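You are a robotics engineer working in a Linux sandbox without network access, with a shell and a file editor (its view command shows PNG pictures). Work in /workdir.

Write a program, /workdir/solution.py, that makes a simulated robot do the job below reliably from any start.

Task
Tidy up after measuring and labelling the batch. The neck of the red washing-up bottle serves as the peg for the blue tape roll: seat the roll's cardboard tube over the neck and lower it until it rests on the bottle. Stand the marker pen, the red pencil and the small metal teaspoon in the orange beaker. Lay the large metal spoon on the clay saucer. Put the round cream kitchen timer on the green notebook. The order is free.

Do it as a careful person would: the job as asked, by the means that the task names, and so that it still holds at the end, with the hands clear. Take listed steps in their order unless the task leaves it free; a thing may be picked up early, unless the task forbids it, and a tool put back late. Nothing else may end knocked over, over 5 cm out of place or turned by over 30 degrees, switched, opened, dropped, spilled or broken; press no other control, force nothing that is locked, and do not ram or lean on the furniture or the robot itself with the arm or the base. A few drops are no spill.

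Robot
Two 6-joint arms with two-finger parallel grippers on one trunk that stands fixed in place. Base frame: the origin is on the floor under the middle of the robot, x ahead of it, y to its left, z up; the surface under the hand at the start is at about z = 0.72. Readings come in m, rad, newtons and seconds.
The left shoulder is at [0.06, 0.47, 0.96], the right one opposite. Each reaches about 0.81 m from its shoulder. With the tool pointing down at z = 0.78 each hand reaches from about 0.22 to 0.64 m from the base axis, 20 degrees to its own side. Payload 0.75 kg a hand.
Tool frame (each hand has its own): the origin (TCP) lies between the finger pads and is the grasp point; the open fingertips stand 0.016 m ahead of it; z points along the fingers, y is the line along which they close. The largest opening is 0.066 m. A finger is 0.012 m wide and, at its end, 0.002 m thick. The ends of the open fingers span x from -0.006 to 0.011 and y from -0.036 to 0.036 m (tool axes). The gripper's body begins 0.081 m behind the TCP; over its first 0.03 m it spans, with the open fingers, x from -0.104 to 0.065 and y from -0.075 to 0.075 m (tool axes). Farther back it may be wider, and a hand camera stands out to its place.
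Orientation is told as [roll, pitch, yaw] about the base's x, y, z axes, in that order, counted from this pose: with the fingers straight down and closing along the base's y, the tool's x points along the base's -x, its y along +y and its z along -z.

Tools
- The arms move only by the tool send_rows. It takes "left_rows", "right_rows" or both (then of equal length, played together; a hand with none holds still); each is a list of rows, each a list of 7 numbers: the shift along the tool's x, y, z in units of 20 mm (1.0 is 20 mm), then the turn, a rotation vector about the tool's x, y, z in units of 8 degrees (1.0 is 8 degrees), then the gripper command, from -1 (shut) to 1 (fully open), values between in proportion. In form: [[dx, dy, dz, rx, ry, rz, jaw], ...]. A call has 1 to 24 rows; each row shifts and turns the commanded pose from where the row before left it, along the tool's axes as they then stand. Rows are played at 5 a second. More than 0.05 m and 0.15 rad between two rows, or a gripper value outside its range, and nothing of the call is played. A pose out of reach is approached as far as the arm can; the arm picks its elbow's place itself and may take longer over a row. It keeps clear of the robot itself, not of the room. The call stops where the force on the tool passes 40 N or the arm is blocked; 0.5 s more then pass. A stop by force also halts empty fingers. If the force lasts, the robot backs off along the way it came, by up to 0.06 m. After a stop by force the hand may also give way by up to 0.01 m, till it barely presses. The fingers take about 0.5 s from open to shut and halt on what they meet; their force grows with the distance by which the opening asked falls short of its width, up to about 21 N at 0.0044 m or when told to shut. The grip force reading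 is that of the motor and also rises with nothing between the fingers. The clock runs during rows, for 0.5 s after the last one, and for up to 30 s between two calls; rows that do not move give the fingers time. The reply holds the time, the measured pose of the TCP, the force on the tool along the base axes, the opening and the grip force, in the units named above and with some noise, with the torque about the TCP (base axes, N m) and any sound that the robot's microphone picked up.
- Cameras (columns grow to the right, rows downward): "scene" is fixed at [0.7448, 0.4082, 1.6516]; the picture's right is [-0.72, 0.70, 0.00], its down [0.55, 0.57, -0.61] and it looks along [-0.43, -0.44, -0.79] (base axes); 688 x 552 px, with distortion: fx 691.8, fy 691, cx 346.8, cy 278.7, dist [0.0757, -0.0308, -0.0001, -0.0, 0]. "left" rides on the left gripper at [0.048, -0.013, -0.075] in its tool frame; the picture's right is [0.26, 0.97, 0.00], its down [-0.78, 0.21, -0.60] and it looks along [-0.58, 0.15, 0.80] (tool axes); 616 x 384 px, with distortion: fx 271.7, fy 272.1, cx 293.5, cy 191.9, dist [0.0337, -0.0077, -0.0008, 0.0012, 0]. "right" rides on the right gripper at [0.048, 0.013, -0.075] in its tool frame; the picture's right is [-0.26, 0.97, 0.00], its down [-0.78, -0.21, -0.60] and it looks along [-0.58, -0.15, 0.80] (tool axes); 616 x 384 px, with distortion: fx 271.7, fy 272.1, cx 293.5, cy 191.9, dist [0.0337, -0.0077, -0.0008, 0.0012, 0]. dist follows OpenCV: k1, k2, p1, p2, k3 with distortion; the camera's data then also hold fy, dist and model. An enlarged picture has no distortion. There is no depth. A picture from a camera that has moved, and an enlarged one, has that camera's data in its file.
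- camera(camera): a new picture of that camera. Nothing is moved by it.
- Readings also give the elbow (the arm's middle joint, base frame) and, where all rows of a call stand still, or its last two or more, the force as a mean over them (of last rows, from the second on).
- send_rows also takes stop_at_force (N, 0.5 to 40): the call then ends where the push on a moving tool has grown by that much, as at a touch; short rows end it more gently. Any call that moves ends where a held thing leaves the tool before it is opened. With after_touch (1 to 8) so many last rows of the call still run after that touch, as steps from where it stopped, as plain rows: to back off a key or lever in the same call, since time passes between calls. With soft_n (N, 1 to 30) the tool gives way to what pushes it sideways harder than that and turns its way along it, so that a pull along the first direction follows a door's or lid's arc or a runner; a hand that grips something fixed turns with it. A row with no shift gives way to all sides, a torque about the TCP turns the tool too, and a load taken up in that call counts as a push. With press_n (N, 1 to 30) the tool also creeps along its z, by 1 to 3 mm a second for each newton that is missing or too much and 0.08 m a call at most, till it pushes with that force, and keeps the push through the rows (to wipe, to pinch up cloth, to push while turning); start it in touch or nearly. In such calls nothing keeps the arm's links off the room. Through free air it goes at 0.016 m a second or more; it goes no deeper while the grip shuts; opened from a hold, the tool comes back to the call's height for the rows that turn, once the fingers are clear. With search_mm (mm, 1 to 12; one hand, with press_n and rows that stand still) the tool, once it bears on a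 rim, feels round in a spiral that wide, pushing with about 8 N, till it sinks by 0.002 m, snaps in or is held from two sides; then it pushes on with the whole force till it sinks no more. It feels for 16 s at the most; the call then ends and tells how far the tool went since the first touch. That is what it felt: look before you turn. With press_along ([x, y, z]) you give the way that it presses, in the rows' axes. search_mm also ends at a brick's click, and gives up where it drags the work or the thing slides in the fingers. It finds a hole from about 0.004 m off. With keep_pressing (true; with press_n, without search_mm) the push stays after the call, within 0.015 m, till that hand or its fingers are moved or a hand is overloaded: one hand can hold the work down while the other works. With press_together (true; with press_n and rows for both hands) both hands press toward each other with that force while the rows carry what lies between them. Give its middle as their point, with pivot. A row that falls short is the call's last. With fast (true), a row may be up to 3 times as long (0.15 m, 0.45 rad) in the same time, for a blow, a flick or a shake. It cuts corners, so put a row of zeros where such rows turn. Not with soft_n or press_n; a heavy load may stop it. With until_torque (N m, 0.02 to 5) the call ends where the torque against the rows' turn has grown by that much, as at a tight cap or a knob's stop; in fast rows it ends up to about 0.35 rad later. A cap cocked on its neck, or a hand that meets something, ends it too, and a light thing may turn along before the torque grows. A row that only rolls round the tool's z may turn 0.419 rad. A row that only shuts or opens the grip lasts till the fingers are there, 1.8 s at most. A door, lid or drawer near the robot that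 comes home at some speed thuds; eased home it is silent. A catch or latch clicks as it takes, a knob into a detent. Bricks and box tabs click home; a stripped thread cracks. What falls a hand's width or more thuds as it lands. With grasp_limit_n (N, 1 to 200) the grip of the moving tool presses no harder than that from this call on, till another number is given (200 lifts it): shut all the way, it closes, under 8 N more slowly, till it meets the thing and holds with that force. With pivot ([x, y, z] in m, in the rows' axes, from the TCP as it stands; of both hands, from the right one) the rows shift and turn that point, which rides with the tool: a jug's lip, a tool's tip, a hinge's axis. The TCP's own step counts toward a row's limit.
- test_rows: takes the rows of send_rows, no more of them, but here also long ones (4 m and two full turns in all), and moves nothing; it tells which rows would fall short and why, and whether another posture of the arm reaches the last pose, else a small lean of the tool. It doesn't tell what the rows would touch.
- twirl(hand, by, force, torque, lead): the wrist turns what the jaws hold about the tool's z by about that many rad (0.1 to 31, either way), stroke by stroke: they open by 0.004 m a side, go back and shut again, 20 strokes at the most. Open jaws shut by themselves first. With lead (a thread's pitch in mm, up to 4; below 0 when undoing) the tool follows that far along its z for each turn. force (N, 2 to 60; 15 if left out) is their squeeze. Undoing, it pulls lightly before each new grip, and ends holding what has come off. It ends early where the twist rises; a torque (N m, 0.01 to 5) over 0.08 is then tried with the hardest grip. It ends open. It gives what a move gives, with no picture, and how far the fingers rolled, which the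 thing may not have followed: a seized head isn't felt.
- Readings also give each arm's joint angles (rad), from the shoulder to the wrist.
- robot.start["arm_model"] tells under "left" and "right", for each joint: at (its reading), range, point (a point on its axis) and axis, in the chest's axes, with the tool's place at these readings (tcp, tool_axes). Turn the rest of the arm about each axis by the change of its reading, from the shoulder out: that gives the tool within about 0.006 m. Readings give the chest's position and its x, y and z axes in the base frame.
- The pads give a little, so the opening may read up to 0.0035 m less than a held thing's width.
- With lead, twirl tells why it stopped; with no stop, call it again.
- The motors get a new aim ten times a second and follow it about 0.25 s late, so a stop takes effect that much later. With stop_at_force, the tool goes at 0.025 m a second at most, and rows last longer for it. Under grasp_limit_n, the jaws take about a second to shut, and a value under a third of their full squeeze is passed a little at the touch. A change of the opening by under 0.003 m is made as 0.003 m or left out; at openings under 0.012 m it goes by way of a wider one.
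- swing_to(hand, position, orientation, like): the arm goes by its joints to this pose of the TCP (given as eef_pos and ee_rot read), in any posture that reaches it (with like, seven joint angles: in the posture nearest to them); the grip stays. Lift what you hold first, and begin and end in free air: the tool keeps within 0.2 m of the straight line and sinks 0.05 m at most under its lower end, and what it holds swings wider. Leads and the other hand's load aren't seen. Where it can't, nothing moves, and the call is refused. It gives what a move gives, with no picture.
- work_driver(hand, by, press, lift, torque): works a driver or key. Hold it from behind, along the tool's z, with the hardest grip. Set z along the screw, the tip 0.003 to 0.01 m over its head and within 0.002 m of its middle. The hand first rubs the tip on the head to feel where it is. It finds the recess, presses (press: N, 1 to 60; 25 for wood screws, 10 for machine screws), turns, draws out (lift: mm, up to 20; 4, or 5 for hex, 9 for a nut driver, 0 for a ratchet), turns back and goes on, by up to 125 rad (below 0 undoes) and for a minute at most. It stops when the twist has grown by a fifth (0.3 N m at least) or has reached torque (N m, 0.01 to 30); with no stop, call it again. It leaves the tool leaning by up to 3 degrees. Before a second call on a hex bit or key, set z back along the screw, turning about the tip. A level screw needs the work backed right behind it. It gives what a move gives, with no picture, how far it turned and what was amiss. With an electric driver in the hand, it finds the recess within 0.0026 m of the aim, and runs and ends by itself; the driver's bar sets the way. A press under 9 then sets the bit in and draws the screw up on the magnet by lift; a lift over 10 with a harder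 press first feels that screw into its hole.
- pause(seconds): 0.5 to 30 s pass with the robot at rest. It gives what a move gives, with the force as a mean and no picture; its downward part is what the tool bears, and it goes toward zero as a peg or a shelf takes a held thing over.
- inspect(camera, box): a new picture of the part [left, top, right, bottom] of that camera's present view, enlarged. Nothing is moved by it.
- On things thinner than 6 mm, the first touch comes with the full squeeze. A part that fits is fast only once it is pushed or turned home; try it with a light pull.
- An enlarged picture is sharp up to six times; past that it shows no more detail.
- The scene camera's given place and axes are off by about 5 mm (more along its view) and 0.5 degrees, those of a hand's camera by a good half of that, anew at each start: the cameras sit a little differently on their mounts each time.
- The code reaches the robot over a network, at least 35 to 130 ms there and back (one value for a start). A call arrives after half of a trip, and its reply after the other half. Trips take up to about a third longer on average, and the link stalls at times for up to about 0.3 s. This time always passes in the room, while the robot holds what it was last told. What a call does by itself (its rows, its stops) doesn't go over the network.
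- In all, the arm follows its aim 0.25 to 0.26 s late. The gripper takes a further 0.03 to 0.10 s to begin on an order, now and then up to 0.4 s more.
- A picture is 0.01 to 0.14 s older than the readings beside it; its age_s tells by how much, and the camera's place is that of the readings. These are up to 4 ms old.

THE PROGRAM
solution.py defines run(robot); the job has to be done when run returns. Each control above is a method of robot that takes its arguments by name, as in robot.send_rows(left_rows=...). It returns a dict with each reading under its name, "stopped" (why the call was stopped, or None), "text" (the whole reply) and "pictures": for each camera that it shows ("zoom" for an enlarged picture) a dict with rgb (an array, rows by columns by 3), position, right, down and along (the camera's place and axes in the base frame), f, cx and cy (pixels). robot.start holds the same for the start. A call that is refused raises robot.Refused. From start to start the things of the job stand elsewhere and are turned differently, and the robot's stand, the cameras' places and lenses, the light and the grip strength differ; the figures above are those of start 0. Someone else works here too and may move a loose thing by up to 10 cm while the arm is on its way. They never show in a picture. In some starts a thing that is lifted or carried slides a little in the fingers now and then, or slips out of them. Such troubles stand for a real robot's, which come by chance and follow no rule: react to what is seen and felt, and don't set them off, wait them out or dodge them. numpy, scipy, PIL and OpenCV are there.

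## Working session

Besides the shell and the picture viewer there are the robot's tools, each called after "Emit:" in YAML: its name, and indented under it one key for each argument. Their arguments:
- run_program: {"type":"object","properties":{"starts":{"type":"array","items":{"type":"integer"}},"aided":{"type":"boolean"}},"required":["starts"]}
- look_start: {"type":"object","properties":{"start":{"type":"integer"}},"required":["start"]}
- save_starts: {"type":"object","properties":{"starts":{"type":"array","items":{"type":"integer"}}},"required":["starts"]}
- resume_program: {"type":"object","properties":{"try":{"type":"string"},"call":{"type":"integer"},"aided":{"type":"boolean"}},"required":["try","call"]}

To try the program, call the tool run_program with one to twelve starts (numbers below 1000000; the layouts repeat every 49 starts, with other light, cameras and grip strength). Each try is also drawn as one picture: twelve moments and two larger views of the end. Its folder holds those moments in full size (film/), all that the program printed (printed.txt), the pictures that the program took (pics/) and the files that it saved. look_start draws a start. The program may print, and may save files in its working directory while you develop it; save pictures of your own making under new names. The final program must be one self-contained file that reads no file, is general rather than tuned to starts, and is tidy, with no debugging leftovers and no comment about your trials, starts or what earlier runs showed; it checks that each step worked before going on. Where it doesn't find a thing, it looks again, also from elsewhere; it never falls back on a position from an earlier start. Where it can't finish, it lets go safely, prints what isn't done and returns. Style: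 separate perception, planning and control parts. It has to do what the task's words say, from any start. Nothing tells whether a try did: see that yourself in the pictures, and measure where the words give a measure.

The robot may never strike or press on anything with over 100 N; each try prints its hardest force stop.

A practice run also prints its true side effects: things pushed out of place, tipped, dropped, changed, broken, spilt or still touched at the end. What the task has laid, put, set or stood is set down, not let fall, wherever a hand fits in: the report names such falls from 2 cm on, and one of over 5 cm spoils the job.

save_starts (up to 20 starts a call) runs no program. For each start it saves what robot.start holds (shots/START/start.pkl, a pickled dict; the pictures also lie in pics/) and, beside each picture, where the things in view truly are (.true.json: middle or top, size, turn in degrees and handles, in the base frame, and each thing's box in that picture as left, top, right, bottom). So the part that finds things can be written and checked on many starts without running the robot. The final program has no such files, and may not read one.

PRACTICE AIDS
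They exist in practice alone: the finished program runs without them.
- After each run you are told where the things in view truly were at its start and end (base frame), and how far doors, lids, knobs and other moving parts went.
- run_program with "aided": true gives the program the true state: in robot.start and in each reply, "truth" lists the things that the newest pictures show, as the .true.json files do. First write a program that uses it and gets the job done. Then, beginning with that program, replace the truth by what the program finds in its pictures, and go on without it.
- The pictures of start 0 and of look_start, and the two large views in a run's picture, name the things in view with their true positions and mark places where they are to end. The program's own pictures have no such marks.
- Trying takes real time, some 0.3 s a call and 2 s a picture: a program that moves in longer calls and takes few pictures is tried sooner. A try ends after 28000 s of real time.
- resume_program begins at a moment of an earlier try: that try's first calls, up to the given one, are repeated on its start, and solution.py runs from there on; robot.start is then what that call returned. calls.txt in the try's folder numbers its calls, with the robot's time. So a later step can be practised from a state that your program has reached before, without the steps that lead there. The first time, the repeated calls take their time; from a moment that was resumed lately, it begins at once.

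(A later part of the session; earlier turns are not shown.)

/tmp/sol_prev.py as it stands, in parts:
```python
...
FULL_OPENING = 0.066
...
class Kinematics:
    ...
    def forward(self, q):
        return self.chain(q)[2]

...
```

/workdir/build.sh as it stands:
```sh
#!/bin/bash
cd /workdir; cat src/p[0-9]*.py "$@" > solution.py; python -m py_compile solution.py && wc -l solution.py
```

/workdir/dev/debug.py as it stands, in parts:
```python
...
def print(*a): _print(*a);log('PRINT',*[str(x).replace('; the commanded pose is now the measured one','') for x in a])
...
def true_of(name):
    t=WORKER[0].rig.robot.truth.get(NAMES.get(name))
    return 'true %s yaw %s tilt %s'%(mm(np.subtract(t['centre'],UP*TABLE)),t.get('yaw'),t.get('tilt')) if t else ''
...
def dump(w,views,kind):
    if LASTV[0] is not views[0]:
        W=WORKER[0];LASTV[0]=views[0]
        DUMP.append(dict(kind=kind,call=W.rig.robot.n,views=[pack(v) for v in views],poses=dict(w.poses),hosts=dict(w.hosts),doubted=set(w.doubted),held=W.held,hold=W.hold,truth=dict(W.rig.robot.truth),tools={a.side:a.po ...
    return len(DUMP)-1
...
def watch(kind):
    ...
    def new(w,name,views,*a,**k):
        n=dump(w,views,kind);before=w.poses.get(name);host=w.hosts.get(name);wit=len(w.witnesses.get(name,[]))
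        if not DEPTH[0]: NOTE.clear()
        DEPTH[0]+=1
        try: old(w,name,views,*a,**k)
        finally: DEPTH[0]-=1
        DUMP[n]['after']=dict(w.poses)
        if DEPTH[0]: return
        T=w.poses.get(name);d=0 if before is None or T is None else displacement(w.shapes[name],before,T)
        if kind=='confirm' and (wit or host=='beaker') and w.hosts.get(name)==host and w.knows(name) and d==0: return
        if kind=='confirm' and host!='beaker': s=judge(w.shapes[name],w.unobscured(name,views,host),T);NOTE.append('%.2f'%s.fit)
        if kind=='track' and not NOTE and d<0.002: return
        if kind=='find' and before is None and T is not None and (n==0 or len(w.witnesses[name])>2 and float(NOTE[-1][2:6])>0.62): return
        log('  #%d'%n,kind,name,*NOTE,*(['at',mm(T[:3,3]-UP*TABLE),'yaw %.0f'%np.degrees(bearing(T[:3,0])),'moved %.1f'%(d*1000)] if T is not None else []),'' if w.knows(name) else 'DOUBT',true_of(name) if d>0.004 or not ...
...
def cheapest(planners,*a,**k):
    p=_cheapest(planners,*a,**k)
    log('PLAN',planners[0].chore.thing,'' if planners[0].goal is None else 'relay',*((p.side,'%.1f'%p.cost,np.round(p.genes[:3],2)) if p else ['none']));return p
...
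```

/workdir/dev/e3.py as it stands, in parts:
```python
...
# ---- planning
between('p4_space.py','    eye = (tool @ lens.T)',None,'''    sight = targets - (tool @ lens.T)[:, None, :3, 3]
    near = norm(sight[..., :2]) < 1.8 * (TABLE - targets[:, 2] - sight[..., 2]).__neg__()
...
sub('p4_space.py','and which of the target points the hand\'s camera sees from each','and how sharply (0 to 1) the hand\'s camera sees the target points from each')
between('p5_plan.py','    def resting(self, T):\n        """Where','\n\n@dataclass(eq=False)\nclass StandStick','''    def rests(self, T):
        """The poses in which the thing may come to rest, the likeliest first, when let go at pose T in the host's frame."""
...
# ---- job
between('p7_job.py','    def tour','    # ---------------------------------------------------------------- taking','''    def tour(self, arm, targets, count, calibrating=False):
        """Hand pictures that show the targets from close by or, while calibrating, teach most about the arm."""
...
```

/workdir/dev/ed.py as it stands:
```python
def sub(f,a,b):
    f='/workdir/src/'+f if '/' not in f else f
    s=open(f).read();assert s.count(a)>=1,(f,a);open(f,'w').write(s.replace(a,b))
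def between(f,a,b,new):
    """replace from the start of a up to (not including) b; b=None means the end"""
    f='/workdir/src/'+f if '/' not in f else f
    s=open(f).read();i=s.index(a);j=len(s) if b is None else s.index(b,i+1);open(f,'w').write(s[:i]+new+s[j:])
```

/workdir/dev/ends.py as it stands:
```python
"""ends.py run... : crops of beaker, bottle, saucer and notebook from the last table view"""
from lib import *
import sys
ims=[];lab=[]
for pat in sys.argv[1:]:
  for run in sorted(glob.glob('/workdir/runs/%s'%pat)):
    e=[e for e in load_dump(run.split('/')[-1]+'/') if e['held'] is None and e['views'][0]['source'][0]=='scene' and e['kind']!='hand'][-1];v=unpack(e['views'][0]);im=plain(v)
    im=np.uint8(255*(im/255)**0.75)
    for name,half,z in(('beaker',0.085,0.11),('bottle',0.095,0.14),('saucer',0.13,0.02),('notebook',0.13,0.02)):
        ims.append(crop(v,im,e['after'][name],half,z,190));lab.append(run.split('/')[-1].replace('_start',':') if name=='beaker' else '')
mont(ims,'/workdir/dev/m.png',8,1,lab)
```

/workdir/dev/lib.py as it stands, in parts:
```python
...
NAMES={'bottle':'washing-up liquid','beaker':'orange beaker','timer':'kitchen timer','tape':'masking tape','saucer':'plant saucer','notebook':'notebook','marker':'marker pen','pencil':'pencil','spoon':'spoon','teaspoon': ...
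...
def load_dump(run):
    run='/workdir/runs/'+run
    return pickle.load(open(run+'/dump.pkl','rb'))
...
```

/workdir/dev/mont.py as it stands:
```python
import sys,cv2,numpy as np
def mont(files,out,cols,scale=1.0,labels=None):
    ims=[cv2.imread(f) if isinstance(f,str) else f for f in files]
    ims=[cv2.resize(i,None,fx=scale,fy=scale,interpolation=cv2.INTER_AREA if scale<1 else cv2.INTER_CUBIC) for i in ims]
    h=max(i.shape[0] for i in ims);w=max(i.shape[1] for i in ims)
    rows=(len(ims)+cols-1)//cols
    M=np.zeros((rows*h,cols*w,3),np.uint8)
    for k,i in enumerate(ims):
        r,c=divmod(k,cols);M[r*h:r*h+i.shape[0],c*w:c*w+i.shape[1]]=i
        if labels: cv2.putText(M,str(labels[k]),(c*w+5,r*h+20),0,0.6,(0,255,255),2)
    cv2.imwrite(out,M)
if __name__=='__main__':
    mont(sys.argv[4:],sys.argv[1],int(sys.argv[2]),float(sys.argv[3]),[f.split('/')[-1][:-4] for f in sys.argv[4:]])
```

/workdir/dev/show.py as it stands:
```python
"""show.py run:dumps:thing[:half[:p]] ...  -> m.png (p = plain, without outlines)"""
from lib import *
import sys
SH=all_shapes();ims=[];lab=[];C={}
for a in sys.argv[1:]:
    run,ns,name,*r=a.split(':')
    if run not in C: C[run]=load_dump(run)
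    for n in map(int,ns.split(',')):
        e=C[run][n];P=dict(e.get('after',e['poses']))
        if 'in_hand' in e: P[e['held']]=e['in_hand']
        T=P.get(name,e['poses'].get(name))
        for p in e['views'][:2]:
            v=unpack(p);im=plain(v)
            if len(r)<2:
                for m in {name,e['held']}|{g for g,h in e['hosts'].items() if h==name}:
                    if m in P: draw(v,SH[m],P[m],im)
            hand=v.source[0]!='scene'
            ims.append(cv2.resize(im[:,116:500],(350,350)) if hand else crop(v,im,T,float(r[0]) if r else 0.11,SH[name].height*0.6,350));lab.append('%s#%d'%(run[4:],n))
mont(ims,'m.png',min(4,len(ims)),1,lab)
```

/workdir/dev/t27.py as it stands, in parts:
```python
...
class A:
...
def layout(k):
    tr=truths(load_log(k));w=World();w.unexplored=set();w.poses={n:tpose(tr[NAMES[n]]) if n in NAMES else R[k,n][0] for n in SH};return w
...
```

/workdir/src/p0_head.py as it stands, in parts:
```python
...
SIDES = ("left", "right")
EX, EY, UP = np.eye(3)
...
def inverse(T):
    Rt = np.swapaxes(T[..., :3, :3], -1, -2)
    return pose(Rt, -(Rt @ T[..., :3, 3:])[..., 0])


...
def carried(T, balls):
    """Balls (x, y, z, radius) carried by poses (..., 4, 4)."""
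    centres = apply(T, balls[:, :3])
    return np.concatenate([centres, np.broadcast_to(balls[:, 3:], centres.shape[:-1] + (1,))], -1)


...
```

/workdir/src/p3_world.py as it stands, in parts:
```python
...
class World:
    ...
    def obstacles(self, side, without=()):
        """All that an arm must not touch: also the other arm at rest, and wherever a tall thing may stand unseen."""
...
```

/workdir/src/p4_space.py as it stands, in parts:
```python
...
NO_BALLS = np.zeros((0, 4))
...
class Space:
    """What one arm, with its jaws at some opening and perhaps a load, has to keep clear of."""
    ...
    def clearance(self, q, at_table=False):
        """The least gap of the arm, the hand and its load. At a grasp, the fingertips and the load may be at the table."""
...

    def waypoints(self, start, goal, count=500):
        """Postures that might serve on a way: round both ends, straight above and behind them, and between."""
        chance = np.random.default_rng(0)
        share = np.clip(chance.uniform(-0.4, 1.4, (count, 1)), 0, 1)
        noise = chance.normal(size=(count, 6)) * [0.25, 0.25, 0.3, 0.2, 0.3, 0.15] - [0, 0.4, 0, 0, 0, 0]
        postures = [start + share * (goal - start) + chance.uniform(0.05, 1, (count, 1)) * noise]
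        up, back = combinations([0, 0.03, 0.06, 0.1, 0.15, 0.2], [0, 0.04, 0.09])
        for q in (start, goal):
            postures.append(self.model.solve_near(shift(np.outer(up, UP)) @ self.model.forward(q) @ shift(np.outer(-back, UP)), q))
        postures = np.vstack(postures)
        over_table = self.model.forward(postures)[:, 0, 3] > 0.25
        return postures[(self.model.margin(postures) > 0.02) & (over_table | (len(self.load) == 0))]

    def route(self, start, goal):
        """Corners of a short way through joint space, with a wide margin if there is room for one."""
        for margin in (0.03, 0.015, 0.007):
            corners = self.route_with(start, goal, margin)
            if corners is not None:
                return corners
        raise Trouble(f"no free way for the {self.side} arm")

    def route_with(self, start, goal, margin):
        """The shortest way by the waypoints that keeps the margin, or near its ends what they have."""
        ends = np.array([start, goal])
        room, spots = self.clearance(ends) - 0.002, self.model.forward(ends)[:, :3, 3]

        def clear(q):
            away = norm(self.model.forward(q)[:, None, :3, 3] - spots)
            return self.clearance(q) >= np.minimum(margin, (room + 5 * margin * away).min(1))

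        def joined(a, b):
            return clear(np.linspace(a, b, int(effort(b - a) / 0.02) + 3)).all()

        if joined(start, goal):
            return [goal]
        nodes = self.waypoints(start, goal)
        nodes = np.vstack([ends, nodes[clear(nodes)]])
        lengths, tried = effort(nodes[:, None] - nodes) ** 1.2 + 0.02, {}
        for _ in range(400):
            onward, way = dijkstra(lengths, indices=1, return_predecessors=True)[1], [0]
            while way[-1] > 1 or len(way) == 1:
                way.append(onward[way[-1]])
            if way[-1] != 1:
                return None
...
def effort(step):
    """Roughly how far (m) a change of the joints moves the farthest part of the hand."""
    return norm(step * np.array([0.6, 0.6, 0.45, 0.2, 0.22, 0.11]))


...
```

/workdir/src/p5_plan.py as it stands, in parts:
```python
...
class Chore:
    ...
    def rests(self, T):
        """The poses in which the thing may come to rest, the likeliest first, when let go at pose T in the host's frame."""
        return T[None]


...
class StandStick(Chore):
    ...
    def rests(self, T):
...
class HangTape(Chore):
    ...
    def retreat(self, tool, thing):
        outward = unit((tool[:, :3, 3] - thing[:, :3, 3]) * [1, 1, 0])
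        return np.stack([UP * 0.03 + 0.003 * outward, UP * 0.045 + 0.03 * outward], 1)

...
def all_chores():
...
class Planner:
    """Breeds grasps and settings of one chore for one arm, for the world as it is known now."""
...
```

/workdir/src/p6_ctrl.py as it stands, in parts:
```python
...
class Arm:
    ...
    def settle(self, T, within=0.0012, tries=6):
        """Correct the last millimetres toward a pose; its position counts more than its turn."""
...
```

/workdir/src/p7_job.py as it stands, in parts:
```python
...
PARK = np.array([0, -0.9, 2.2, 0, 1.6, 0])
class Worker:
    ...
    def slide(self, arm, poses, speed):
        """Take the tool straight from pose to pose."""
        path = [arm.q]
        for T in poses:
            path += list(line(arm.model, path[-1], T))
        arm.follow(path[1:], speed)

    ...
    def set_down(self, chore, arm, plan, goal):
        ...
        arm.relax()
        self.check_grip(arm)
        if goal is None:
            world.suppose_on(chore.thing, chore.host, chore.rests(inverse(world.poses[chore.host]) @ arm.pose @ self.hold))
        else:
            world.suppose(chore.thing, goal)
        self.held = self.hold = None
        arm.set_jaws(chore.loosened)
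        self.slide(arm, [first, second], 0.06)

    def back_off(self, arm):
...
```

```bash
cd /workdir/dev && cat > e1.py <<'EOF'
from ed import *
sub('p5_plan.py',"return np.stack([UP * 0.03 + 0.003 * outward, UP * 0.045 + 0.03 * outward], 1)","return np.stack([UP * 0.03 + 0 * outward, UP * 0.045 + 0.03 * outward], 1)")
sub('p7_job.py',"        self.slide(arm, [first, second], 0.06)\n","        self.slide(arm, [first], 0.06)\n        arm.settle(first, 0.005, 2)\n        self.slide(arm, [second], 0.08)\n")
sub('/workdir/dev/debug.py',"if kind=='confirm' and host!='beaker'","if kind=='confirm' and name=='tape': NOTE.append(true_of(name)[-8:])\n        if kind=='confirm' and host!='beaker'")
EOF
python e1.py && cd .. && ./build.sh dev/debug.py
```

```text
2194 solution.py
```

Emit:
run_program:
  starts: [18,19,54,53,55]
  aided: true

```text
start 18: the program ran to its end; ended at 518 s after 334 calls; force stops 0; side effects: none; picture: runs/028_start18/film.png
truly, at the start (base frame, m): kitchen timer middle [0.539, -0.268, 0.737], turned -100.0 degrees; notebook middle [0.371, -0.407, 0.726], turned 81.0 degrees; spoon middle [0.236, 0.001, 0.729], turned -90.0 degrees; plant saucer middle [0.476, 0.208, 0.734], turned 89.0 degrees; marker pen middle [0.392, -0.049, 0.729], turned -175.0 degrees; orange beaker middle [0.657, -0.123, 0.778], turned 115.0 degrees; pencil middle [0.31, -0.132, 0.724], turned -172.0 degrees; teaspoon middle [0.45, -0.204, 0.727], turned -90.0 degrees; masking tape middle [0.419, 0.052, 0.732], turned 87.0 degrees; washing-up liquid middle [0.536, -0.03, 0.832], turned 167.0 degrees
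truly, at the end (base frame, m): kitchen timer middle [0.375, -0.402, 0.75], turned -51.0 degrees; notebook middle [0.371, -0.407, 0.726], turned 81.0 degrees; spoon middle [0.456, 0.173, 0.746], turned 57.0 degrees; plant saucer middle [0.476, 0.208, 0.734], turned 89.0 degrees; marker pen middle [0.652, -0.127, 0.787], turned 176.0 degrees; orange beaker middle [0.657, -0.122, 0.778], turned 115.0 degrees; pencil middle [0.661, -0.128, 0.807], turned -60.0 degrees; teaspoon middle [0.658, -0.109, 0.787], turned -132.0 degrees; masking tape middle [0.536, -0.031, 0.859], turned 72.0 degrees; washing-up liquid middle [0.537, -0.031, 0.833], turned 170.0 degrees; dial middle [0.375, -0.402, 0.781], turned to 0.0 degrees (shut 0.0, open 355.0)
truly, parts that move: dial turns from 0 (shut) to 355 (open) degrees: 0 at the start, 0 to 0 on the way, 0 at the end
the timer is not where it was
no free way for the right arm

start 19: the program ran to its end; ended at 462 s after 297 calls; force stops 0; side effects: none; picture: runs/028_start19/film.png
truly, at the start (base frame, m): kitchen timer middle [0.452, -0.285, 0.737], turned -88.0 degrees; notebook middle [0.349, -0.46, 0.726], turned 71.0 degrees; spoon middle [0.238, 0.061, 0.729], turned -101.0 degrees; plant saucer middle [0.465, 0.257, 0.734], turned -8.0 degrees; marker pen middle [0.368, -0.028, 0.729], turned 41.0 degrees; orange beaker middle [0.637, -0.099, 0.778], turned 160.0 degrees; pencil middle [0.354, -0.121, 0.724], turned -169.0 degrees; teaspoon middle [0.265, -0.191, 0.727], turned 5.0 degrees; masking tape middle [0.37, 0.1, 0.732], turned -90.0 degrees; washing-up liquid middle [0.517, -0.01, 0.832], turned -45.0 degrees; dial middle [0.452, -0.285, 0.768], turned to 0.0 degrees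 (shut 0.0, open 355.0); white bottle cap middle [0.731, -0.307, 1.099], turned -46.0 degrees; big vinegar bottle middle [0.731, -0.307, 0.913], turned -46.0 degrees
truly, at the end (base frame, m): kitchen timer middle [0.349, -0.454, 0.75], turned -146.0 degrees; notebook middle [0.349, -0.46, 0.726], turned 71.0 degrees; spoon middle [0.434, 0.284, 0.746], turned -39.0 degrees; plant saucer middle [0.465, 0.257, 0.734], turned -8.0 degrees; marker pen middle [0.642, -0.119, 0.79], turned 43.0 degrees; orange beaker middle [0.638, -0.099, 0.778], turned 160.0 degrees; pencil middle [0.621, -0.109, 0.799], turned 75.0 degrees; teaspoon middle [0.649, -0.092, 0.788], turned -149.0 degrees; masking tape middle [0.515, -0.009, 0.86], turned -142.0 degrees; washing-up liquid middle [0.516, -0.01, 0.832], turned -46.0 degrees; dial middle [0.349, -0.454, 0.781], turned to 0.0 degrees (shut 0.0, open 355.0)
truly, parts that move: dial turns from 0 (shut) to 355 (open) degrees: 0 at the start, 0 to 0 on the way, 0 at the end

start 54: the program ran to its end; ended at 479 s after 339 calls; force stops 0; side effects: none; picture: runs/028_start54/film.png
truly, at the start (base frame, m): kitchen timer middle [0.511, -0.165, 0.737], turned 36.0 degrees; notebook middle [0.358, -0.365, 0.726], turned -13.0 degrees; spoon middle [0.256, 0.264, 0.729], turned 101.0 degrees; plant saucer middle [0.401, 0.363, 0.734], turned 95.0 degrees; marker pen middle [0.426, 0.024, 0.729], turned -179.0 degrees; orange beaker middle [0.578, -0.016, 0.778], turned -177.0 degrees; pencil middle [0.261, -0.035, 0.724], turned -98.0 degrees; teaspoon middle [0.339, -0.096, 0.727], turned -94.0 degrees; masking tape middle [0.389, 0.153, 0.732], turned -159.0 degrees; washing-up liquid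 middle [0.666, 0.095, 0.832], turned -50.0 degrees; dial middle [0.511, -0.165, 0.768], turned to 0.0 degrees (shut 0.0, open 355.0); white bottle cap middle [0.731, -0.207, 1.099], turned -46.0 degrees
truly, at the end (base frame, m): kitchen timer middle [0.362, -0.36, 0.75], turned -41.0 degrees; notebook middle [0.358, -0.365, 0.726], turned -13.0 degrees; spoon middle [0.386, 0.325, 0.746], turned 71.0 degrees; plant saucer middle [0.401, 0.363, 0.734], turned 95.0 degrees; marker pen middle [0.59, -0.021, 0.791], turned -81.0 degrees; orange beaker middle [0.578, -0.016, 0.778], turned -176.0 degrees; pencil middle [0.573, -0.025, 0.805], turned 115.0 degrees; teaspoon middle [0.584, -0.033, 0.788], turned 152.0 degrees; masking tape middle [0.665, 0.094, 0.861], turned 151.0 degrees; washing-up liquid middle [0.666, 0.095, 0.832], turned -51.0 degrees; dial middle [0.362, -0.36, 0.781], turned to 0.0 degrees (shut 0.0, open 355.0)
truly, parts that move: dial turns from 0 (shut) to 355 (open) degrees: 0 at the start, 0 to 0 on the way, 0 at the end

start 53: the program ran to its end; ended at 513 s after 343 calls; force stops 0; side effects: none; picture: runs/028_start53/film.png
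truly, at the start (base frame, m): kitchen timer middle [0.545, -0.234, 0.737], turned 29.0 degrees; notebook middle [0.363, -0.487, 0.726], turned -143.0 degrees; spoon middle [0.238, 0.041, 0.729], turned -68.0 degrees; plant saucer middle [0.428, 0.263, 0.734], turned 177.0 degrees; marker pen middle [0.446, -0.051, 0.729], turned -112.0 degrees; orange beaker middle [0.574, -0.027, 0.778], turned 64.0 degrees; pencil middle [0.309, -0.183, 0.724], turned 170.0 degrees; teaspoon middle [0.298, -0.262, 0.727], turned -18.0 degrees; masking tape middle [0.41, 0.115, 0.732], turned 0.0 degrees; washing-up liquid middle [0.632, 0.099, 0.832], turned -28.0 degrees; dial middle [0.545, -0.234, 0.768], turned to 0.0 degrees (shut 0.0, open 355.0)
truly, at the end (base frame, m): kitchen timer middle [0.363, -0.484, 0.75], turned -101.0 degrees; notebook middle [0.363, -0.487, 0.726], turned -143.0 degrees; spoon middle [0.43, 0.302, 0.746], turned -93.0 degrees; plant saucer middle [0.428, 0.263, 0.734], turned 177.0 degrees; marker pen middle [0.572, -0.033, 0.788], turned -170.0 degrees; orange beaker middle [0.575, -0.027, 0.778], turned 64.0 degrees; pencil middle [0.57, -0.025, 0.805], turned 88.0 degrees; teaspoon middle [0.582, -0.017, 0.787], turned -147.0 degrees; masking tape middle [0.63, 0.098, 0.86], turned -42.0 degrees; washing-up liquid middle [0.632, 0.099, 0.832], turned -29.0 degrees; dial middle [0.363, -0.484, 0.781], turned to 0.0 degrees (shut 0.0, open 355.0)
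truly, parts that move: dial turns from 0 (shut) to 355 (open) degrees: 0 at the start, 0 to 0 on the way, 0 at the end
the right arm was stopped: stopped in row 9 (right hand): the held thing left the tool; the commanded pose is now the measured one

start 55: the program ran to its end; ended at 513 s after 358 calls; force stops 0; side effects: none; picture: runs/028_start55/film.png
truly, at the start (base frame, m): kitchen timer middle [0.488, -0.305, 0.737], turned -160.0 degrees; notebook middle [0.33, -0.403, 0.726], turned 169.0 degrees; spoon middle [0.236, 0.116, 0.729], turned 87.0 degrees; plant saucer middle [0.374, 0.26, 0.734], turned -174.0 degrees; marker pen middle [0.382, -0.076, 0.729], turned -180.0 degrees; orange beaker middle [0.558, -0.001, 0.778], turned 21.0 degrees; pencil middle [0.315, -0.026, 0.724], turned 180.0 degrees; teaspoon middle [0.316, -0.221, 0.727], turned 171.0 degrees; masking tape middle [0.355, 0.074, 0.732], turned 145.0 degrees; washing-up liquid middle [0.595, 0.147, 0.832], turned -101.0 degrees; dial middle [0.488, -0.305, 0.768], turned to 0.0 degrees (shut 0.0, open 355.0); white bottle cap middle [0.731, -0.307, 1.099], turned -46.0 degrees; big vinegar bottle middle [0.731, -0.307, 0.913], turned -46.0 degrees
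truly, at the end (base frame, m): kitchen timer middle [0.329, -0.398, 0.75], turned 149.0 degrees; notebook middle [0.33, -0.403, 0.726], turned 169.0 degrees; spoon middle [0.334, 0.27, 0.747], turned -6.0 degrees; plant saucer middle [0.374, 0.26, 0.734], turned -174.0 degrees; marker pen middle [0.563, 0.022, 0.791], turned 28.0 degrees; orange beaker middle [0.559, -0.001, 0.778], turned 21.0 degrees; pencil middle [0.562, 0.003, 0.804], turned -63.0 degrees; teaspoon middle [0.567, 0.005, 0.786], turned -130.0 degrees; masking tape middle [0.594, 0.147, 0.861], turned -133.0 degrees; washing-up liquid middle [0.595, 0.147, 0.832], turned -101.0 degrees; dial middle [0.329, -0.398, 0.781], turned to 0.1 degrees (shut 0.0, open 355.0)
truly, parts that move: dial turns from 0 (shut) to 355 (open) degrees: 0 at the start, 0 to 0.1 on the way, 0.1 at the end
the spoon is not where it was
```

```bash
cd /workdir && for k in 18 53 55; do echo "== $k"; grep -v "track.* moved [0-3]\.[0-9]  $" runs/028_start$k/log.txt | cut -c1-150; done; grep -h "confirm tape" runs/028*/log.txt; cd dev && python ends.py '028_*'
```

```text
== 18
  18   #0 find bottle s 0.41/0.8 DOUBT true 536,-30,112 yaw 167.0 tilt 0
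  36    retake left moved -1,0,-1
 150 PLAN timer  right 0.3 [0.24 0.64 0.23]
 162   #2 track timer here 0.14/1.4 other 0.78 by 67 at 538,-268,0 yaw 0 moved 0.0 DOUBT true 518,-204,17 yaw -100.0 tilt 0
 166   #3 track timer here 0.15/1.4 other 0.77 by 67 at 538,-268,0 yaw 0 moved 0.0 DOUBT true 518,-204,17 yaw -100.0 tilt 0
 166 PRINT the timer is not where it was
 180   #4 track timer here 0.10/0.7 other 0.96 by 67 at 518,-204,0 yaw 0 moved 67.0  true 518,-204,17 yaw -100.0 tilt 0
 213   #5 refine timer s 0.84/2.3 at 518,-204,0 yaw 0 moved 0.4  
 214 PLAN timer  right 0.3 [0.26 0.63 0.25]
 239    shut call 92 w 61.0 tcp 518,-208,28
 242    take call 93 w 61.0 true 513,-205,59 yaw -100.0 tilt 1 
 250   #8 in hand 0.86 resid 0,4,1 tilt-1 -> shift -4,-1,-1 swing -3 resid 1,2,-2 tilt-4
 269    set_down call 106 w  true 375,-402,30 yaw -51.0 tilt 0 thought 376,-400,43
 282   #10 confirm timer 0.87 at 376,-402,13 yaw 81 moved 2.2  
 284 PLAN tape  right 1.7 [0.6  0.14 0.02]
 308    shut call 129 w 16.6 tcp 449,14,23
 312    take call 130 w 16.6 true 418,45,53 yaw 88.0 tilt 1 
 322   #13 in hand 0.93 resid -2,-3,1 tilt+0 -> shift 0,-2,-0 swing -1 resid -2,-1,2 tilt+1
 343    set_down call 144 w  true 535,-33,140 yaw 67.0 tilt 8 thought 535,-32,140
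 355   #15 confirm tape 0 tilt 8 0.85 at 536,-30,128 yaw 169 moved 8.2  true 535,-33,140 yaw 67.0 tilt 8
 357 PLAN spoon  left 1.6 [0.59 0.23 0.59]
 382    shut call 170 w 1.7 tcp 240,30,19
 384    take call 171 w 1.7 true 241,8,51 yaw -78.0 tilt 72 
 385 PLAN spoon  left 1.6 [0.98 0.04 0.05]
 401   #18 in hand 0.89 resid 2,1,1 tilt+3 -> shift -1,3,0 swing 6 resid 3,-0,4 tilt+2
 409   #19 in hand 0.90 resid 3,-4,4 tilt+2 -> shift 0,-2,1 swing 2 resid 1,-2,3 tilt+2
 434    set_down call 189 w  true 456,173,26 yaw 57.0 tilt 8 thought 453,173,23
 446   #21 confirm spoon 0.86 at 454,173,15 yaw 58 moved 3.8  
 450 PLAN teaspoon  right 0.4 [0.54 0.57 0.4 ]
 477    shut call 216 w 8.2 tcp 451,-154,17
 479    take call 217 w 8.2 true 448,-205,54 yaw -90.0 tilt 0 
 495   #24 in hand 0.91 resid -0,-0,-1 tilt-0
 521    set_down call 234 w  true 664,-111,67 yaw -135.0 tilt 67 thought 663,-111,69
 542 PLAN marker  right 2.1 [0.64 0.49 0.56]
 548    retake right moved -1,0,-1
 571    shut call 262 w 19.2 tcp 337,-57,17
 573    take call 263 w 19.2 true 388,-59,44 yaw -174.0 tilt 2 
 583 PRINT no free way for the right arm
 596 PLAN marker  right 1.4 [0.49 0.2  0.  ]
 628   #29 in hand 0.97 resid 0,-2,0 tilt-1
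 651    set_down call 281 w  true 652,-131,67 yaw 180.0 tilt 115 thought 662,-109,66
 664   #31 confirm tape 0 tilt 4 0.88 at 536,-32,128 yaw 169 moved 8.0  true 536,-31,139 yaw 72.0 tilt 4
 669 PLAN pencil  right 1.0 [0.38 0.49 0.18]
 695    shut call 306 w 6.7 tcp 374,-125,16
 698    take call 307 w 6.7 true 307,-137,45 yaw -173.0 tilt 1 
 710   #34 in hand 0.93 resid -1,0,2 tilt-0 -> shift -2,0,-0 swing 0 resid -0,0,-0 tilt-0
 733    set_down call 323 w  true 661,-128,87 yaw -60.0 tilt 84 thought 647,-110,79
 748 end, calls 334 MB 475
== 53
  34    retake left moved -0,0,-1
 188 PLAN timer  right 0.3 [0.08 0.59 0.57]
 213    shut call 71 w 61.2 tcp 541,-235,29
 216    take call 72 w 61.2 true 540,-233,57 yaw 29.0 tilt 1 
 228   #4 in hand 0.72 resid -0,0,1 tilt-0
 245    set_down call 85 w  true 363,-484,30 yaw -101.0 tilt 0 thought 362,-485,43
 254   #6 confirm timer 0.96 at 363,-484,13 yaw 37 moved 1.0  
 256 PLAN tape  left 2.0 [0.54 0.08 0.65]
 283    shut call 109 w 17.3 tcp 422,71,24
 286    take call 110 w 17.3 true 405,121,49 yaw 2.0 tilt 2 
 296   #9 in hand 0.98 resid -3,-1,0 tilt+0 -> shift 1,-3,-0 swing -0 resid -1,1,1 tilt+0
 322    set_down call 130 w  true 630,98,140 yaw -42.0 tilt 7 thought 630,97,140
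 334   #11 confirm tape 0 tilt 7 0.85 at 629,97,128 yaw 143 moved 1.6  
 336 PLAN spoon  left 1.6 [0.28 0.29 1.  ]
 360    shut call 152 w 7.1 tcp 238,46,17
 362    take call 153 w 6.8 true 237,47,47 yaw -67.0 tilt 1 
 371   #14 in hand 0.87 resid -0,-0,1 tilt-0
 389    set_down call 167 w  true 430,302,26 yaw -93.0 tilt 8 thought 430,302,23
 400   #16 confirm spoon 0.69 at 430,303,15 yaw -92 moved 4.0  true 430,302,26 yaw -93.0 tilt 8
 402 PLAN teaspoon  right 0.8 [0.4  0.44 0.02]
 429    shut call 191 w 8.2 tcp 250,-246,16
 432 PRINT the right arm was stopped: stopped in row 9 (right hand): the held thing left the tool
 437    retake right moved -0,-0,0
 445   #19 track teaspoon here 0.74/0.8 other 0.92 by 7 at 291,-261,0 yaw -19 moved 6.9  true 292,-261,7 yaw -19.0 tilt 0
 471   #20 refine teaspoon s 0.80/3.2 at 291,-261,0 yaw -18 moved 0.1  
 473 PLAN teaspoon  right 1.0 [0.37 0.4  0.14]
 498    shut call 231 w 8.2 tcp 245,-245,16
 502    take call 232 w 8.2 true 289,-265,51 yaw -19.0 tilt 1 
 519   #23 in hand 0.96 resid 0,1,1 tilt+0 -> shift -1,-2,1 swing -0 resid -0,-1,2 tilt+0
 542    set_down call 250 w  true 586,-19,67 yaw -149.0 tilt 67 thought 584,-19,70
 559 PLAN marker  right 2.1 [0.7  0.59 0.43]
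 584    shut call 274 w 18.7 tcp 422,-105,24
 586    take call 275 w 18.7 true 440,-57,44 yaw -113.0 tilt 1 
 597   #28 in hand 0.97 resid -1,-2,0 tilt-1 -> shift 1,1,-1 swing -0 resid 0,-2,1 tilt-1
 619    set_down call 292 w  true 572,-33,68 yaw -170.0 tilt 90 thought 573,-47,67
 634 PLAN pencil  right 1.2 [0.44 0.5  0.08]
 658    shut call 317 w 6.5 tcp 377,-194,16
 661    take call 318 w 6.5 true 305,-187,46 yaw 171.0 tilt 1 
 673   #33 in hand 0.93 resid -1,-0,1 tilt-1
 700    set_down call 334 w  true 570,-25,85 yaw 88.0 tilt 108 thought 587,-39,79
 713 end, calls 343 MB 471
== 55
  36    retake left moved -1,0,-1
 197 PLAN timer  right 0.3 [0.85 0.63 0.72]
 224    shut call 78 w 60.8 tcp 488,-302,31
 227    take call 79 w 60.8 true 489,-305,63 yaw -158.0 tilt 1 
 236   #4 in hand 0.95 resid -2,5,1 tilt+1 -> shift 2,-0,2 swing 0 resid -2,5,4 tilt+0
 253    set_down call 92 w  true 329,-398,30 yaw 149.0 tilt 0 thought 330,-401,43
 264   #6 confirm timer 0.79 at 330,-401,13 yaw 170 moved 0.5  
 267 PLAN tape  left 1.7 [0.07 0.12 0.31]
 294    shut call 117 w 18.6 tcp 338,114,24
 297    take call 118 w 18.6 true 349,79,49 yaw 144.0 tilt 2 
 307   #9 in hand 0.97 resid -1,-2,-0 tilt-1 -> shift 1,1,2 swing 0 resid -1,1,1 tilt-0
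 330    set_down call 134 w  true 594,147,141 yaw -133.0 tilt 3 thought 595,143,140
 342   #11 confirm tape 0 tilt 3 0.84 at 594,142,128 yaw 85 moved 1.0  
 343 PLAN spoon  left 1.7 [0.6  0.78 0.62]
 363   #13 track spoon here 0.52/1.5 other 0.72 by 12 at 237,115,0 yaw 87 moved 0.0 DOUBT true 236,116,9 yaw 87.0 tilt 0
 367   #14 track spoon here 0.52/1.5 other 0.72 by 12 at 237,115,0 yaw 87 moved 0.0 DOUBT true 236,116,9 yaw 87.0 tilt 0
 367 PRINT the spoon is not where it was
 385 PLAN spoon  left 1.7 [0.57 0.78 0.61]
 415    shut call 187 w 1.6 tcp 242,84,20
 417    take call 188 w 1.6 true 243,120,53 yaw 75.0 tilt 68 
 417 PLAN spoon  left 1.5 [0.1  0.36 0.5 ]
 426   #18 in hand 0.92 resid -2,1,0 tilt-0 -> shift 2,-0,0 swing 11 resid 0,1,1 tilt-2
 433   #19 in hand 0.90 resid 0,1,0 tilt-2
 449    set_down call 205 w  true 334,270,27 yaw -6.0 tilt 15 thought 335,258,23
 463   #21 confirm spoon 0.87 at 332,267,15 yaw -3 moved 8.3  true 334,270,27 yaw -6.0 tilt 15
 466 PLAN teaspoon  right 0.2 [0.61 0.49 0.51]
 468    retake right moved 0,-0,-0
 490    shut call 233 w 8.0 tcp 370,-231,15
 493    take call 234 w 8.0 true 313,-224,50 yaw 171.0 tilt 1 
 504   #24 in hand 0.95 resid 1,-0,1 tilt+1 -> shift -2,-0,-0 swing 1 resid 0,-1,-1 tilt+1
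 526    set_down call 249 w  true 568,7,67 yaw -131.0 tilt 66 thought 569,3,69
 544 PLAN marker  right 2.0 [0.57 0.5  0.23]
 573    shut call 275 w 18.9 tcp 324,-81,18
 575    take call 276 w 19.2 true 379,-82,47 yaw -179.0 tilt 1 
 588   #29 in hand 0.91 resid -1,-2,-1 tilt-1 -> shift 1,0,1 swing 1 resid -1,-2,0 tilt-0
 609    set_down call 294 w  true 563,22,71 yaw 28.0 tilt 75 thought 569,13,68
 627 PLAN pencil  right 1.1 [0.45 0.48 0.46]
 662    shut call 330 w 6.1 tcp 371,-34,15
 664    take call 331 w 5.8 true 309,-34,42 yaw 179.0 tilt 4 
 674   #34 in hand 0.97 resid -1,0,1 tilt+0
 697    set_down call 347 w  true 562,3,84 yaw -63.0 tilt 82 thought 555,14,80
 713 end, calls 358 MB 515
 355   #15 confirm tape 0 tilt 8 0.85 at 536,-30,128 yaw 169 moved 8.2  true 535,-33,140 yaw 67.0 tilt 8
 664   #31 confirm tape 0 tilt 4 0.88 at 536,-32,128 yaw 169 moved 8.0  true 536,-31,139 yaw 72.0 tilt 4
 337   #11 confirm tape 0 tilt 4 0.91 at 518,-12,128 yaw 130 moved 3.4  
 334   #11 confirm tape 0 tilt 7 0.85 at 629,97,128 yaw 143 moved 1.6  
 323   #11 confirm tape 0 tilt 2 0.81 at 663,97,128 yaw 143 moved 3.1  
 342   #11 confirm tape 0 tilt 3 0.84 at 594,142,128 yaw 85 moved 1.0  
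```

View /workdir/dev/m.png

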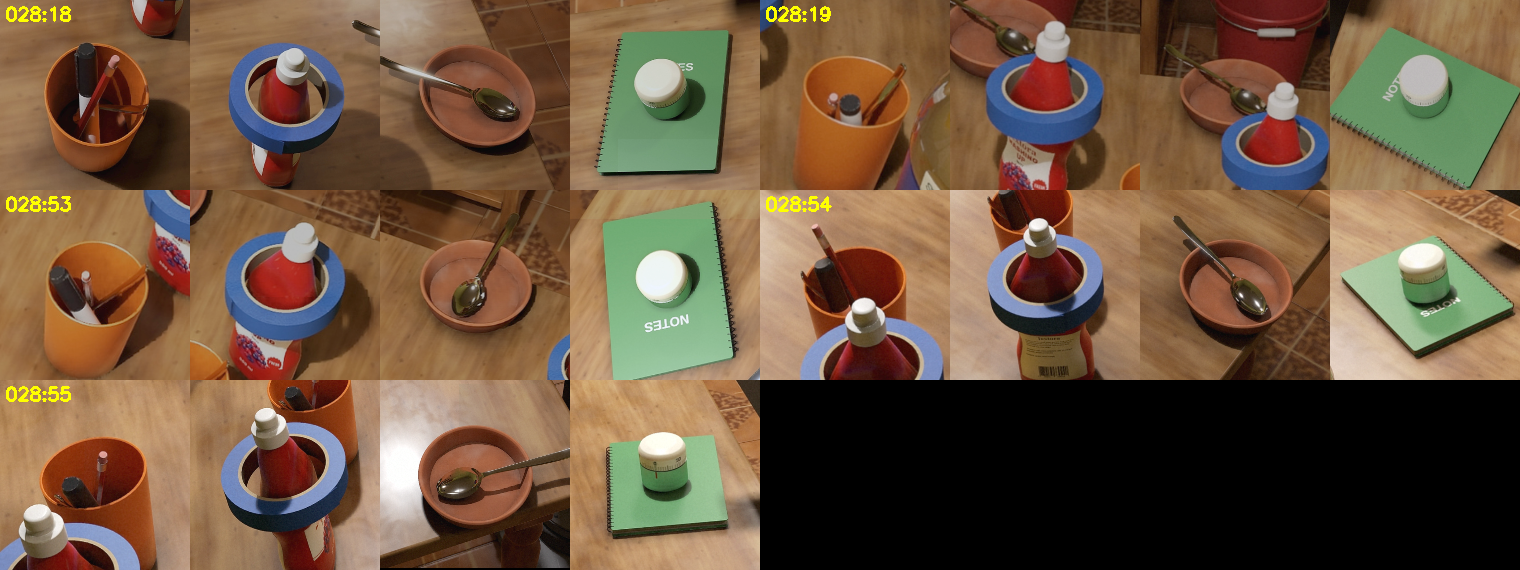

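```bash
cd /workdir/dev && cat t27.py; cat par.sh; sed -n '/PLAN marker/,/PLAN pencil/p' ../runs/028_start18/log.txt; sed -n 255,285p ../runs/028_start18/calls.txt | tr '\n' ';'; ls ../runs/028_start18/film ../runs/028_start18/pics | head -30
```

```text
from lib import *
import sys,time
SH=all_shapes();R=pickle.load(open('found.pkl','rb'))
class A:
    def __init__(s,side): s.side=side;s.model=Kinematics([0.06,0.47 if side=='left' else -0.47,0.96])
def layout(k):
    tr=truths(load_log(k));w=World();w.unexplored=set();w.poses={n:tpose(tr[NAMES[n]]) if n in NAMES else R[k,n][0] for n in SH};return w
if __name__=='__main__':
  for k in map(int,sys.argv[2:]):
    w=layout(k);out=[];t0=time.time()
    for c in all_chores():
        p=cheapest([Planner(w,c,A(s)) for s in SIDES])
        if p is None: out.append(c.thing[:3]+' NONE');continue
        g=p.genes
        out.append('%s %s%3.1f'%(c.thing[:3],p.side[0],p.cost)+('!' if p.cost>4 else ' ')+('(%.1f %.1f)'%(g[2],g[13]) if c.host=='beaker' else '(%.1f %.1f %.1f)'%(g[1],g[2],g[7]) if c.thing=='spoon' else ''))
        H=w.poses[c.host];w.poses[c.thing]=H@c.rests(inverse(H)@A(p.side).model.forward(p.setting[-3])@p.hold)[0]
    print('%2d'%k,*out,'%.0fs'%(time.time()-t0),flush=True)
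#!/bin/bash
# par.sh script : runs it on starts 0-9 and 10-19 side by side
export OMP_NUM_THREADS=1 OPENBLAS_NUM_THREADS=1
python $1 r1.pkl 0 1 2 3 4 5 6 7 8 9 > o1.txt 2>&1 &
python $1 r2.pkl 10 11 12 13 14 15 16 17 18 19 > o2.txt 2>&1
wait; cat o1.txt o2.txt
 542 PLAN marker  right 2.1 [0.64 0.49 0.56]
 548    retake right moved -1,0,-1
 571    shut call 262 w 19.2 tcp 337,-57,17
 573    take call 263 w 19.2 true 388,-59,44 yaw -174.0 tilt 2 
 583 PRINT no free way for the right arm
 596 PLAN marker  right 1.4 [0.49 0.2  0.  ]
 628   #29 in hand 0.97 resid 0,-2,0 tilt-1
 640   #30 track beaker here 0.82/0.8 other 0.82 by 0 at 656,-123,0 yaw 0 moved 0.0  
 651    set_down call 281 w  true 652,-131,67 yaw 180.0 tilt 115 thought 662,-109,66
 664   #31 confirm tape 0 tilt 4 0.88 at 536,-32,128 yaw 169 moved 8.0  true 536,-31,139 yaw 72.0 tilt 4
 669 PLAN pencil  right 1.0 [0.38 0.49 0.18]
255 395.1 s camera;256 396.7 s inspect;257 398.1 s send_rows;258 398.9 s send_rows;259 399.9 s send_rows;260 400.8 s send_rows;261 402.3 s send_rows;262 403.5 s send_rows;263 405.3 s send_rows;264 416.6 s send_rows;265 433.5 s send_rows;266 435.4 s send_rows;267 435.5 s camera;268 436.0 s inspect;269 437.3 s send_rows;270 438.1 s send_rows;271 441.0 s send_rows;272 442.0 s send_rows;273 442.8 s send_rows;274 443.0 s camera;275 443.4 s inspect;276 445.5 s send_rows;277 446.4 s send_rows;278 448.0 s send_rows;279 449.4 s send_rows;280 450.5 s send_rows;281 451.9 s send_rows;282 457.5 s send_rows;283 458.4 s send_rows;284 459.6 s send_rows;285 459.7 s inspect;../runs/028_start18/film:
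00_0s.png
01_26s.png
02_50s.png
03_77s.png
04_101s.png
05_138s.png
06_174s.png
07_221s.png
08_262s.png
09_346s.png
10_417s.png
11_518s.png

../runs/028_start18/pics:
000_left.json
000_left.png
000_right.json
000_right.png
000_scene.json
000_scene.png
006_zoom.json
006_zoom.png
007_zoom.json
007_zoom.png
008_zoom.json
008_zoom.png
009_zoom.json
009_zoom.png
010_zoom.json
```

```bash
cd /workdir/dev && cat > t47.py <<'EOF'
from lib import *
from t27 import layout,A
import sys,time
cases=[]
for k in map(int,sys.argv[2:]):
    w=layout(k)
    for c in all_chores():
        p=cheapest([Planner(w,c,A(s)) for s in SIDES])
        if p is None: continue
        m=A(p.side).model
        cases.append((k,c.thing,'to',p.side,w.obstacles(p.side),FULL_OPENING,NO_BALLS,PARK,p.taking[0]))
        cases.append((k,c.thing,'carry',p.side,w.obstacles(p.side,[c.thing]),c.widths[1],carried(p.hold,w.shapes[c.thing].balls),p.taking[-1],p.setting[0]))
        H=w.poses[c.host];w.poses[c.thing]=H@c.rests(inverse(H)@m.forward(p.setting[-3])@p.hold)[0]
        cases.append((k,c.thing,'back',p.side,w.obstacles(p.side),c.loosened,NO_BALLS,p.setting[-1],PARK))
pickle.dump(cases,open('routes_'+sys.argv[1],'wb'))
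EOF
cat > t48.py <<'EOF'
from lib import *
from t27 import A
import sys,time
cases=pickle.load(open('routes_'+sys.argv[1],'rb'));T0=time.time();hist={}
for k,thing,kind,side,prisms,opening,load,a,b in cases:
    s=Space(side,A(side).model,prisms,opening,load);t0=time.time();got=[]
    old=s.route_with
    def rw(*x):
        r=old(*x);got.append(x[2:]);return r
    s.route_with=rw
    try: way=s.route(a,b)
    except Trouble: way=None
    hist[str(got[-1]) if way is not None else 'fail']=hist.get(str(got[-1]) if way is not None else 'fail',0)+1
    if way is None or got[-1][0]<0.03:
        print(k,thing,kind,side,'FAIL' if way is None else (got[-1],len(way)),'ends',np.round(s.clearance(np.array([a,b]))*1000),'%.0fs'%(time.time()-t0),np.round(b-a,1),flush=True)
print(hist,'%.0fs'%(time.time()-T0))
EOF
./par.sh t47.py; ./par.sh t48.py
```

```text
2 tape carry left ((0.015,), 4) ends [48. 41.] 4s [-0.3 -0.2 -0.4  0.9 -0.9 -3. ]
5 tape carry left ((0.007,), 4) ends [48. 38.] 6s [-0.2 -0.1 -0.5  0.6 -1.  -2.4]
8 tape carry left ((0.007,), 3) ends [19. 41.] 5s [ 0.2 -0.2 -0.4  0.2  0.3  0.6]
{'(0.03,)': 177, '(0.015,)': 1, '(0.007,)': 2} 38s
11 tape carry left ((0.015,), 3) ends [47. 41.] 3s [ 0.3 -0.3 -0.3  0.2 -0.1  0.9]
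12 tape carry left ((0.007,), 3) ends [48. 42.] 6s [ 0.2 -0.2 -0.4 -0.  -0.1  1. ]
13 tape carry left FAIL ends [42. 42.] 6s [-0.2 -0.1 -0.6  0.8 -0.5 -2.2]
17 tape carry left ((0.007,), 3) ends [48. 41.] 5s [ 0.2 -0.3 -0.2 -0.1 -0.2  1.2]
17 spoon carry left ((0.007,), 2) ends [38. 44.] 5s [ 0.5  0.1 -0.3  0.1  0.2 -1.5]
19 tape carry left ((0.015,), 3) ends [48. 42.] 3s [ 0.2 -0.1 -0.5 -0.5 -0.3  1.4]
19 marker carry right ((0.015,), 3) ends [23. 38.] 3s [-0.5  0.  -0.4  0.2 -0.5  2.6]
{'(0.03,)': 170, '(0.015,)': 3, '(0.007,)': 3, 'fail': 1} 60s
```

```bash
cd /workdir/dev && cat > t49.py <<'EOF'
from lib import *
from t27 import A
import sys,time
cases=[c for f in('r1','r2') for c in pickle.load(open('routes_%s.pkl'%f,'rb'))]
hard=[c for c in cases if c[2]=='carry' and (c[0],c[1]) in [(2,'tape'),(5,'tape'),(8,'tape'),(11,'tape'),(12,'tape'),(13,'tape'),(17,'tape'),(17,'spoon'),(19,'tape'),(19,'marker'),(18,'marker')]]
wp=Space.waypoints
for count in (30,80,200):
    out=[];t0=time.time()
    Space.waypoints=lambda s,a,b:wp(s,a,b,count)
    for k,thing,kind,side,prisms,opening,load,a,b in hard:
        s=Space(side,A(side).model,prisms,opening,load);r=s.route_with(a,b,0.03)
        out.append('-' if r is None else '%d:%.2f'%(len(r),effort(np.diff(np.vstack([a,r]),axis=0)).sum()))
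    print(count,*out,'%.0fs'%(time.time()-t0),flush=True)
EOF
python t49.py
```

```text
30 4:0.67 3:0.60 4:0.41 2:0.43 2:0.40 3:0.60 2:0.41 2:0.68 5:0.85 2:0.44 3:0.66 3s
80 4:0.65 3:0.60 4:0.41 4:0.41 3:0.40 4:0.61 3:0.43 3:0.52 4:0.78 3:0.47 4:0.60 5s
200 4:0.59 - 4:0.41 3:0.41 - - - - 4:0.74 - 3:0.60 14s
```

```bash
cd /workdir/dev && cat > e1.py <<'EOF'
from ed import *
f='p4_space.py'
sub(f,"def waypoints(self, start, goal, count=500):","def waypoints(self, start, goal, count):")
sub(f,"""        for margin in (0.03, 0.015, 0.007):
            corners = self.route_with(start, goal, margin)
""","""        for margin, count in product((0.03, 0.015, 0.007), (50, 200)):
            corners = self.route_with(start, goal, margin, count)
""")
sub(f,"def route_with(self, start, goal, margin):","def route_with(self, start, goal, margin, count):")
sub(f,"nodes = self.waypoints(start, goal)","nodes = self.waypoints(start, goal, count)")
EOF
python e1.py; sed -i 's/got\[-1\]\[0\]<0.03/len(got)>1/' t48.py; ./par.sh t48.py
```

```text
{'(0.03, 50)': 180} 5s
15 spoon carry left ((0.03, 200), 5) ends [41. 33.] 1s [ 0.7 -0.1  0.2 -0.  -0.3  0. ]
{'(0.03, 50)': 176, '(0.03, 200)': 1} 9s
```

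```bash
cd /workdir/dev && cat > t50.py <<'EOF'
from lib import *
import sys,glob,os
from t27 import A
for run in sorted(sum([glob.glob('/workdir/runs/'+a) for a in sys.argv[1:]],[])):
    run=os.path.basename(run)
    try: D=load_dump(run)
    except Exception: continue
    last={};act=None
    for n,e in enumerate(D):
        for name in ('bottle','tape','saucer','notebook','timer','spoon','marker','pencil','teaspoon','beaker'):
            t=e['truth'].get(NAMES[name])
            if not t: continue
            s=np.r_[np.multiply(t['centre'],1000),t['yaw'],t['tilt']]
            if name in last and e['held']!=name and D[n-1]['held']!=name:
                d=s-last[name];d[3]=(d[3]+180)%360-180
                inb=e['hosts'].get(name)=='beaker' or name=='beaker' and 'beaker' in e['hosts'].values()
                if np.abs(d).max()>2.5 and not inb: print(run,'#%d'%n,e['kind'],'call',D[n-1]['call'],'-',e['call'],name,np.round(d),'held',D[n-1]['held'],e['held'])
            last[name]=s
EOF
python t50.py '019*' '020*' '022*' '028*'
```

```text
019_start1 #9 track call 102 - 125 tape [-10.   8.   0.  51.   0.] held None None
019_start1 #28 track call 295 - 308 bottle [ 3.  1.  0. -1.  0.] held tape None
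019_start7 #13 track call 151 - 155 spoon [22. 99.  0. -7. 17.] held None None
019_start7 #25 track call 241 - 264 teaspoon [ 4. -5.  0. -4. 13.] held None None
020_start10 #2 track call 62 - 65 timer [ 97.  -5.   0. -26.   0.] held None None
020_start13 #31 track call 290 - 304 teaspoon [ 0. -2.  0.  5.  2.] held pencil None
020_start9 #24 track call 247 - 251 marker [-14. 101.   0.   5. 179.] held None None
020_start9 #35 track call 329 - 346 pencil [ 3. -3.  0.  0.  0.] held None None
020_start9 #42 track call 400 - 423 pencil [-7.  0.  0. -1.  0.] held None None
022_start5 #15 track call 145 - 167 spoon [56. 15.  0. -9. 14.] held None None
028_start18 #2 track call 49 - 52 timer [-21.  64.   0.   0.   0.] held None None
028_start18 #29 hand call 256 - 268 bottle [ 1. -1.  1.  4.  0.] held None marker
028_start18 #29 hand call 256 - 268 tape [ 1.  2. -1.  5. -4.] held None marker
028_start19 #9 hand call 105 - 116 bottle [4. 5. 1. 0. 3.] held None tape
028_start19 #10 track call 116 - 123 bottle [-4. -5. -1.  0. -3.] held tape tape
028_start53 #19 track call 185 - 203 teaspoon [-6.  1.  0. -1.  0.] held None None
```

```bash
cd /workdir/dev && sed -n '/PLAN tape/,/PLAN spoon/p' ../runs/028_start19/log.txt; sed -n 108,120p ../runs/028_start19/calls.txt | tr '\n' ';'; python show.py 028_start19:9,10:bottle:0.16
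```

```text
 248 PLAN tape  left 1.8 [0.54 0.07 0.82]
 273    shut call 112 w 17.7 tcp 386,54,26
 276    take call 113 w 17.7 true 368,105,51 yaw -90.0 tilt 2 
 298   #9 in hand 0.99 resid -5,-8,1 tilt-1 -> shift -1,-2,0 swing 0 resid -5,-5,0 tilt-0
 298   #9 track bottle here 0.52/0.6 other 0.92 by 5 at 523,-10,0 yaw 130 moved 5.0  true 521,-5,113 yaw -45.0 tilt 3
 324    set_down call 129 w  true 515,-9,140 yaw -142.0 tilt 4 thought 523,-10,141
 337   #11 track bottle here 0.26/0.3 other 0.81 by 4 at 519,-9,0 yaw 130 moved 4.2  true 516,-10,112 yaw -46.0 tilt 0
 337   #11 confirm tape 0 tilt 4 0.91 at 518,-12,128 yaw 130 moved 3.4  
 338 PLAN spoon  left 0.4 [0.69 0.41 0.22]
108 196.8 s send_rows;109 197.8 s send_rows;110 198.6 s send_rows;111 199.7 s send_rows;112 200.9 s send_rows;113 202.8 s send_rows;114 211.3 s send_rows;115 211.3 s camera;116 212.5 s inspect;117 214.3 s send_rows;118 215.1 s send_rows;119 217.5 s send_rows;120 218.3 s send_rows;
```

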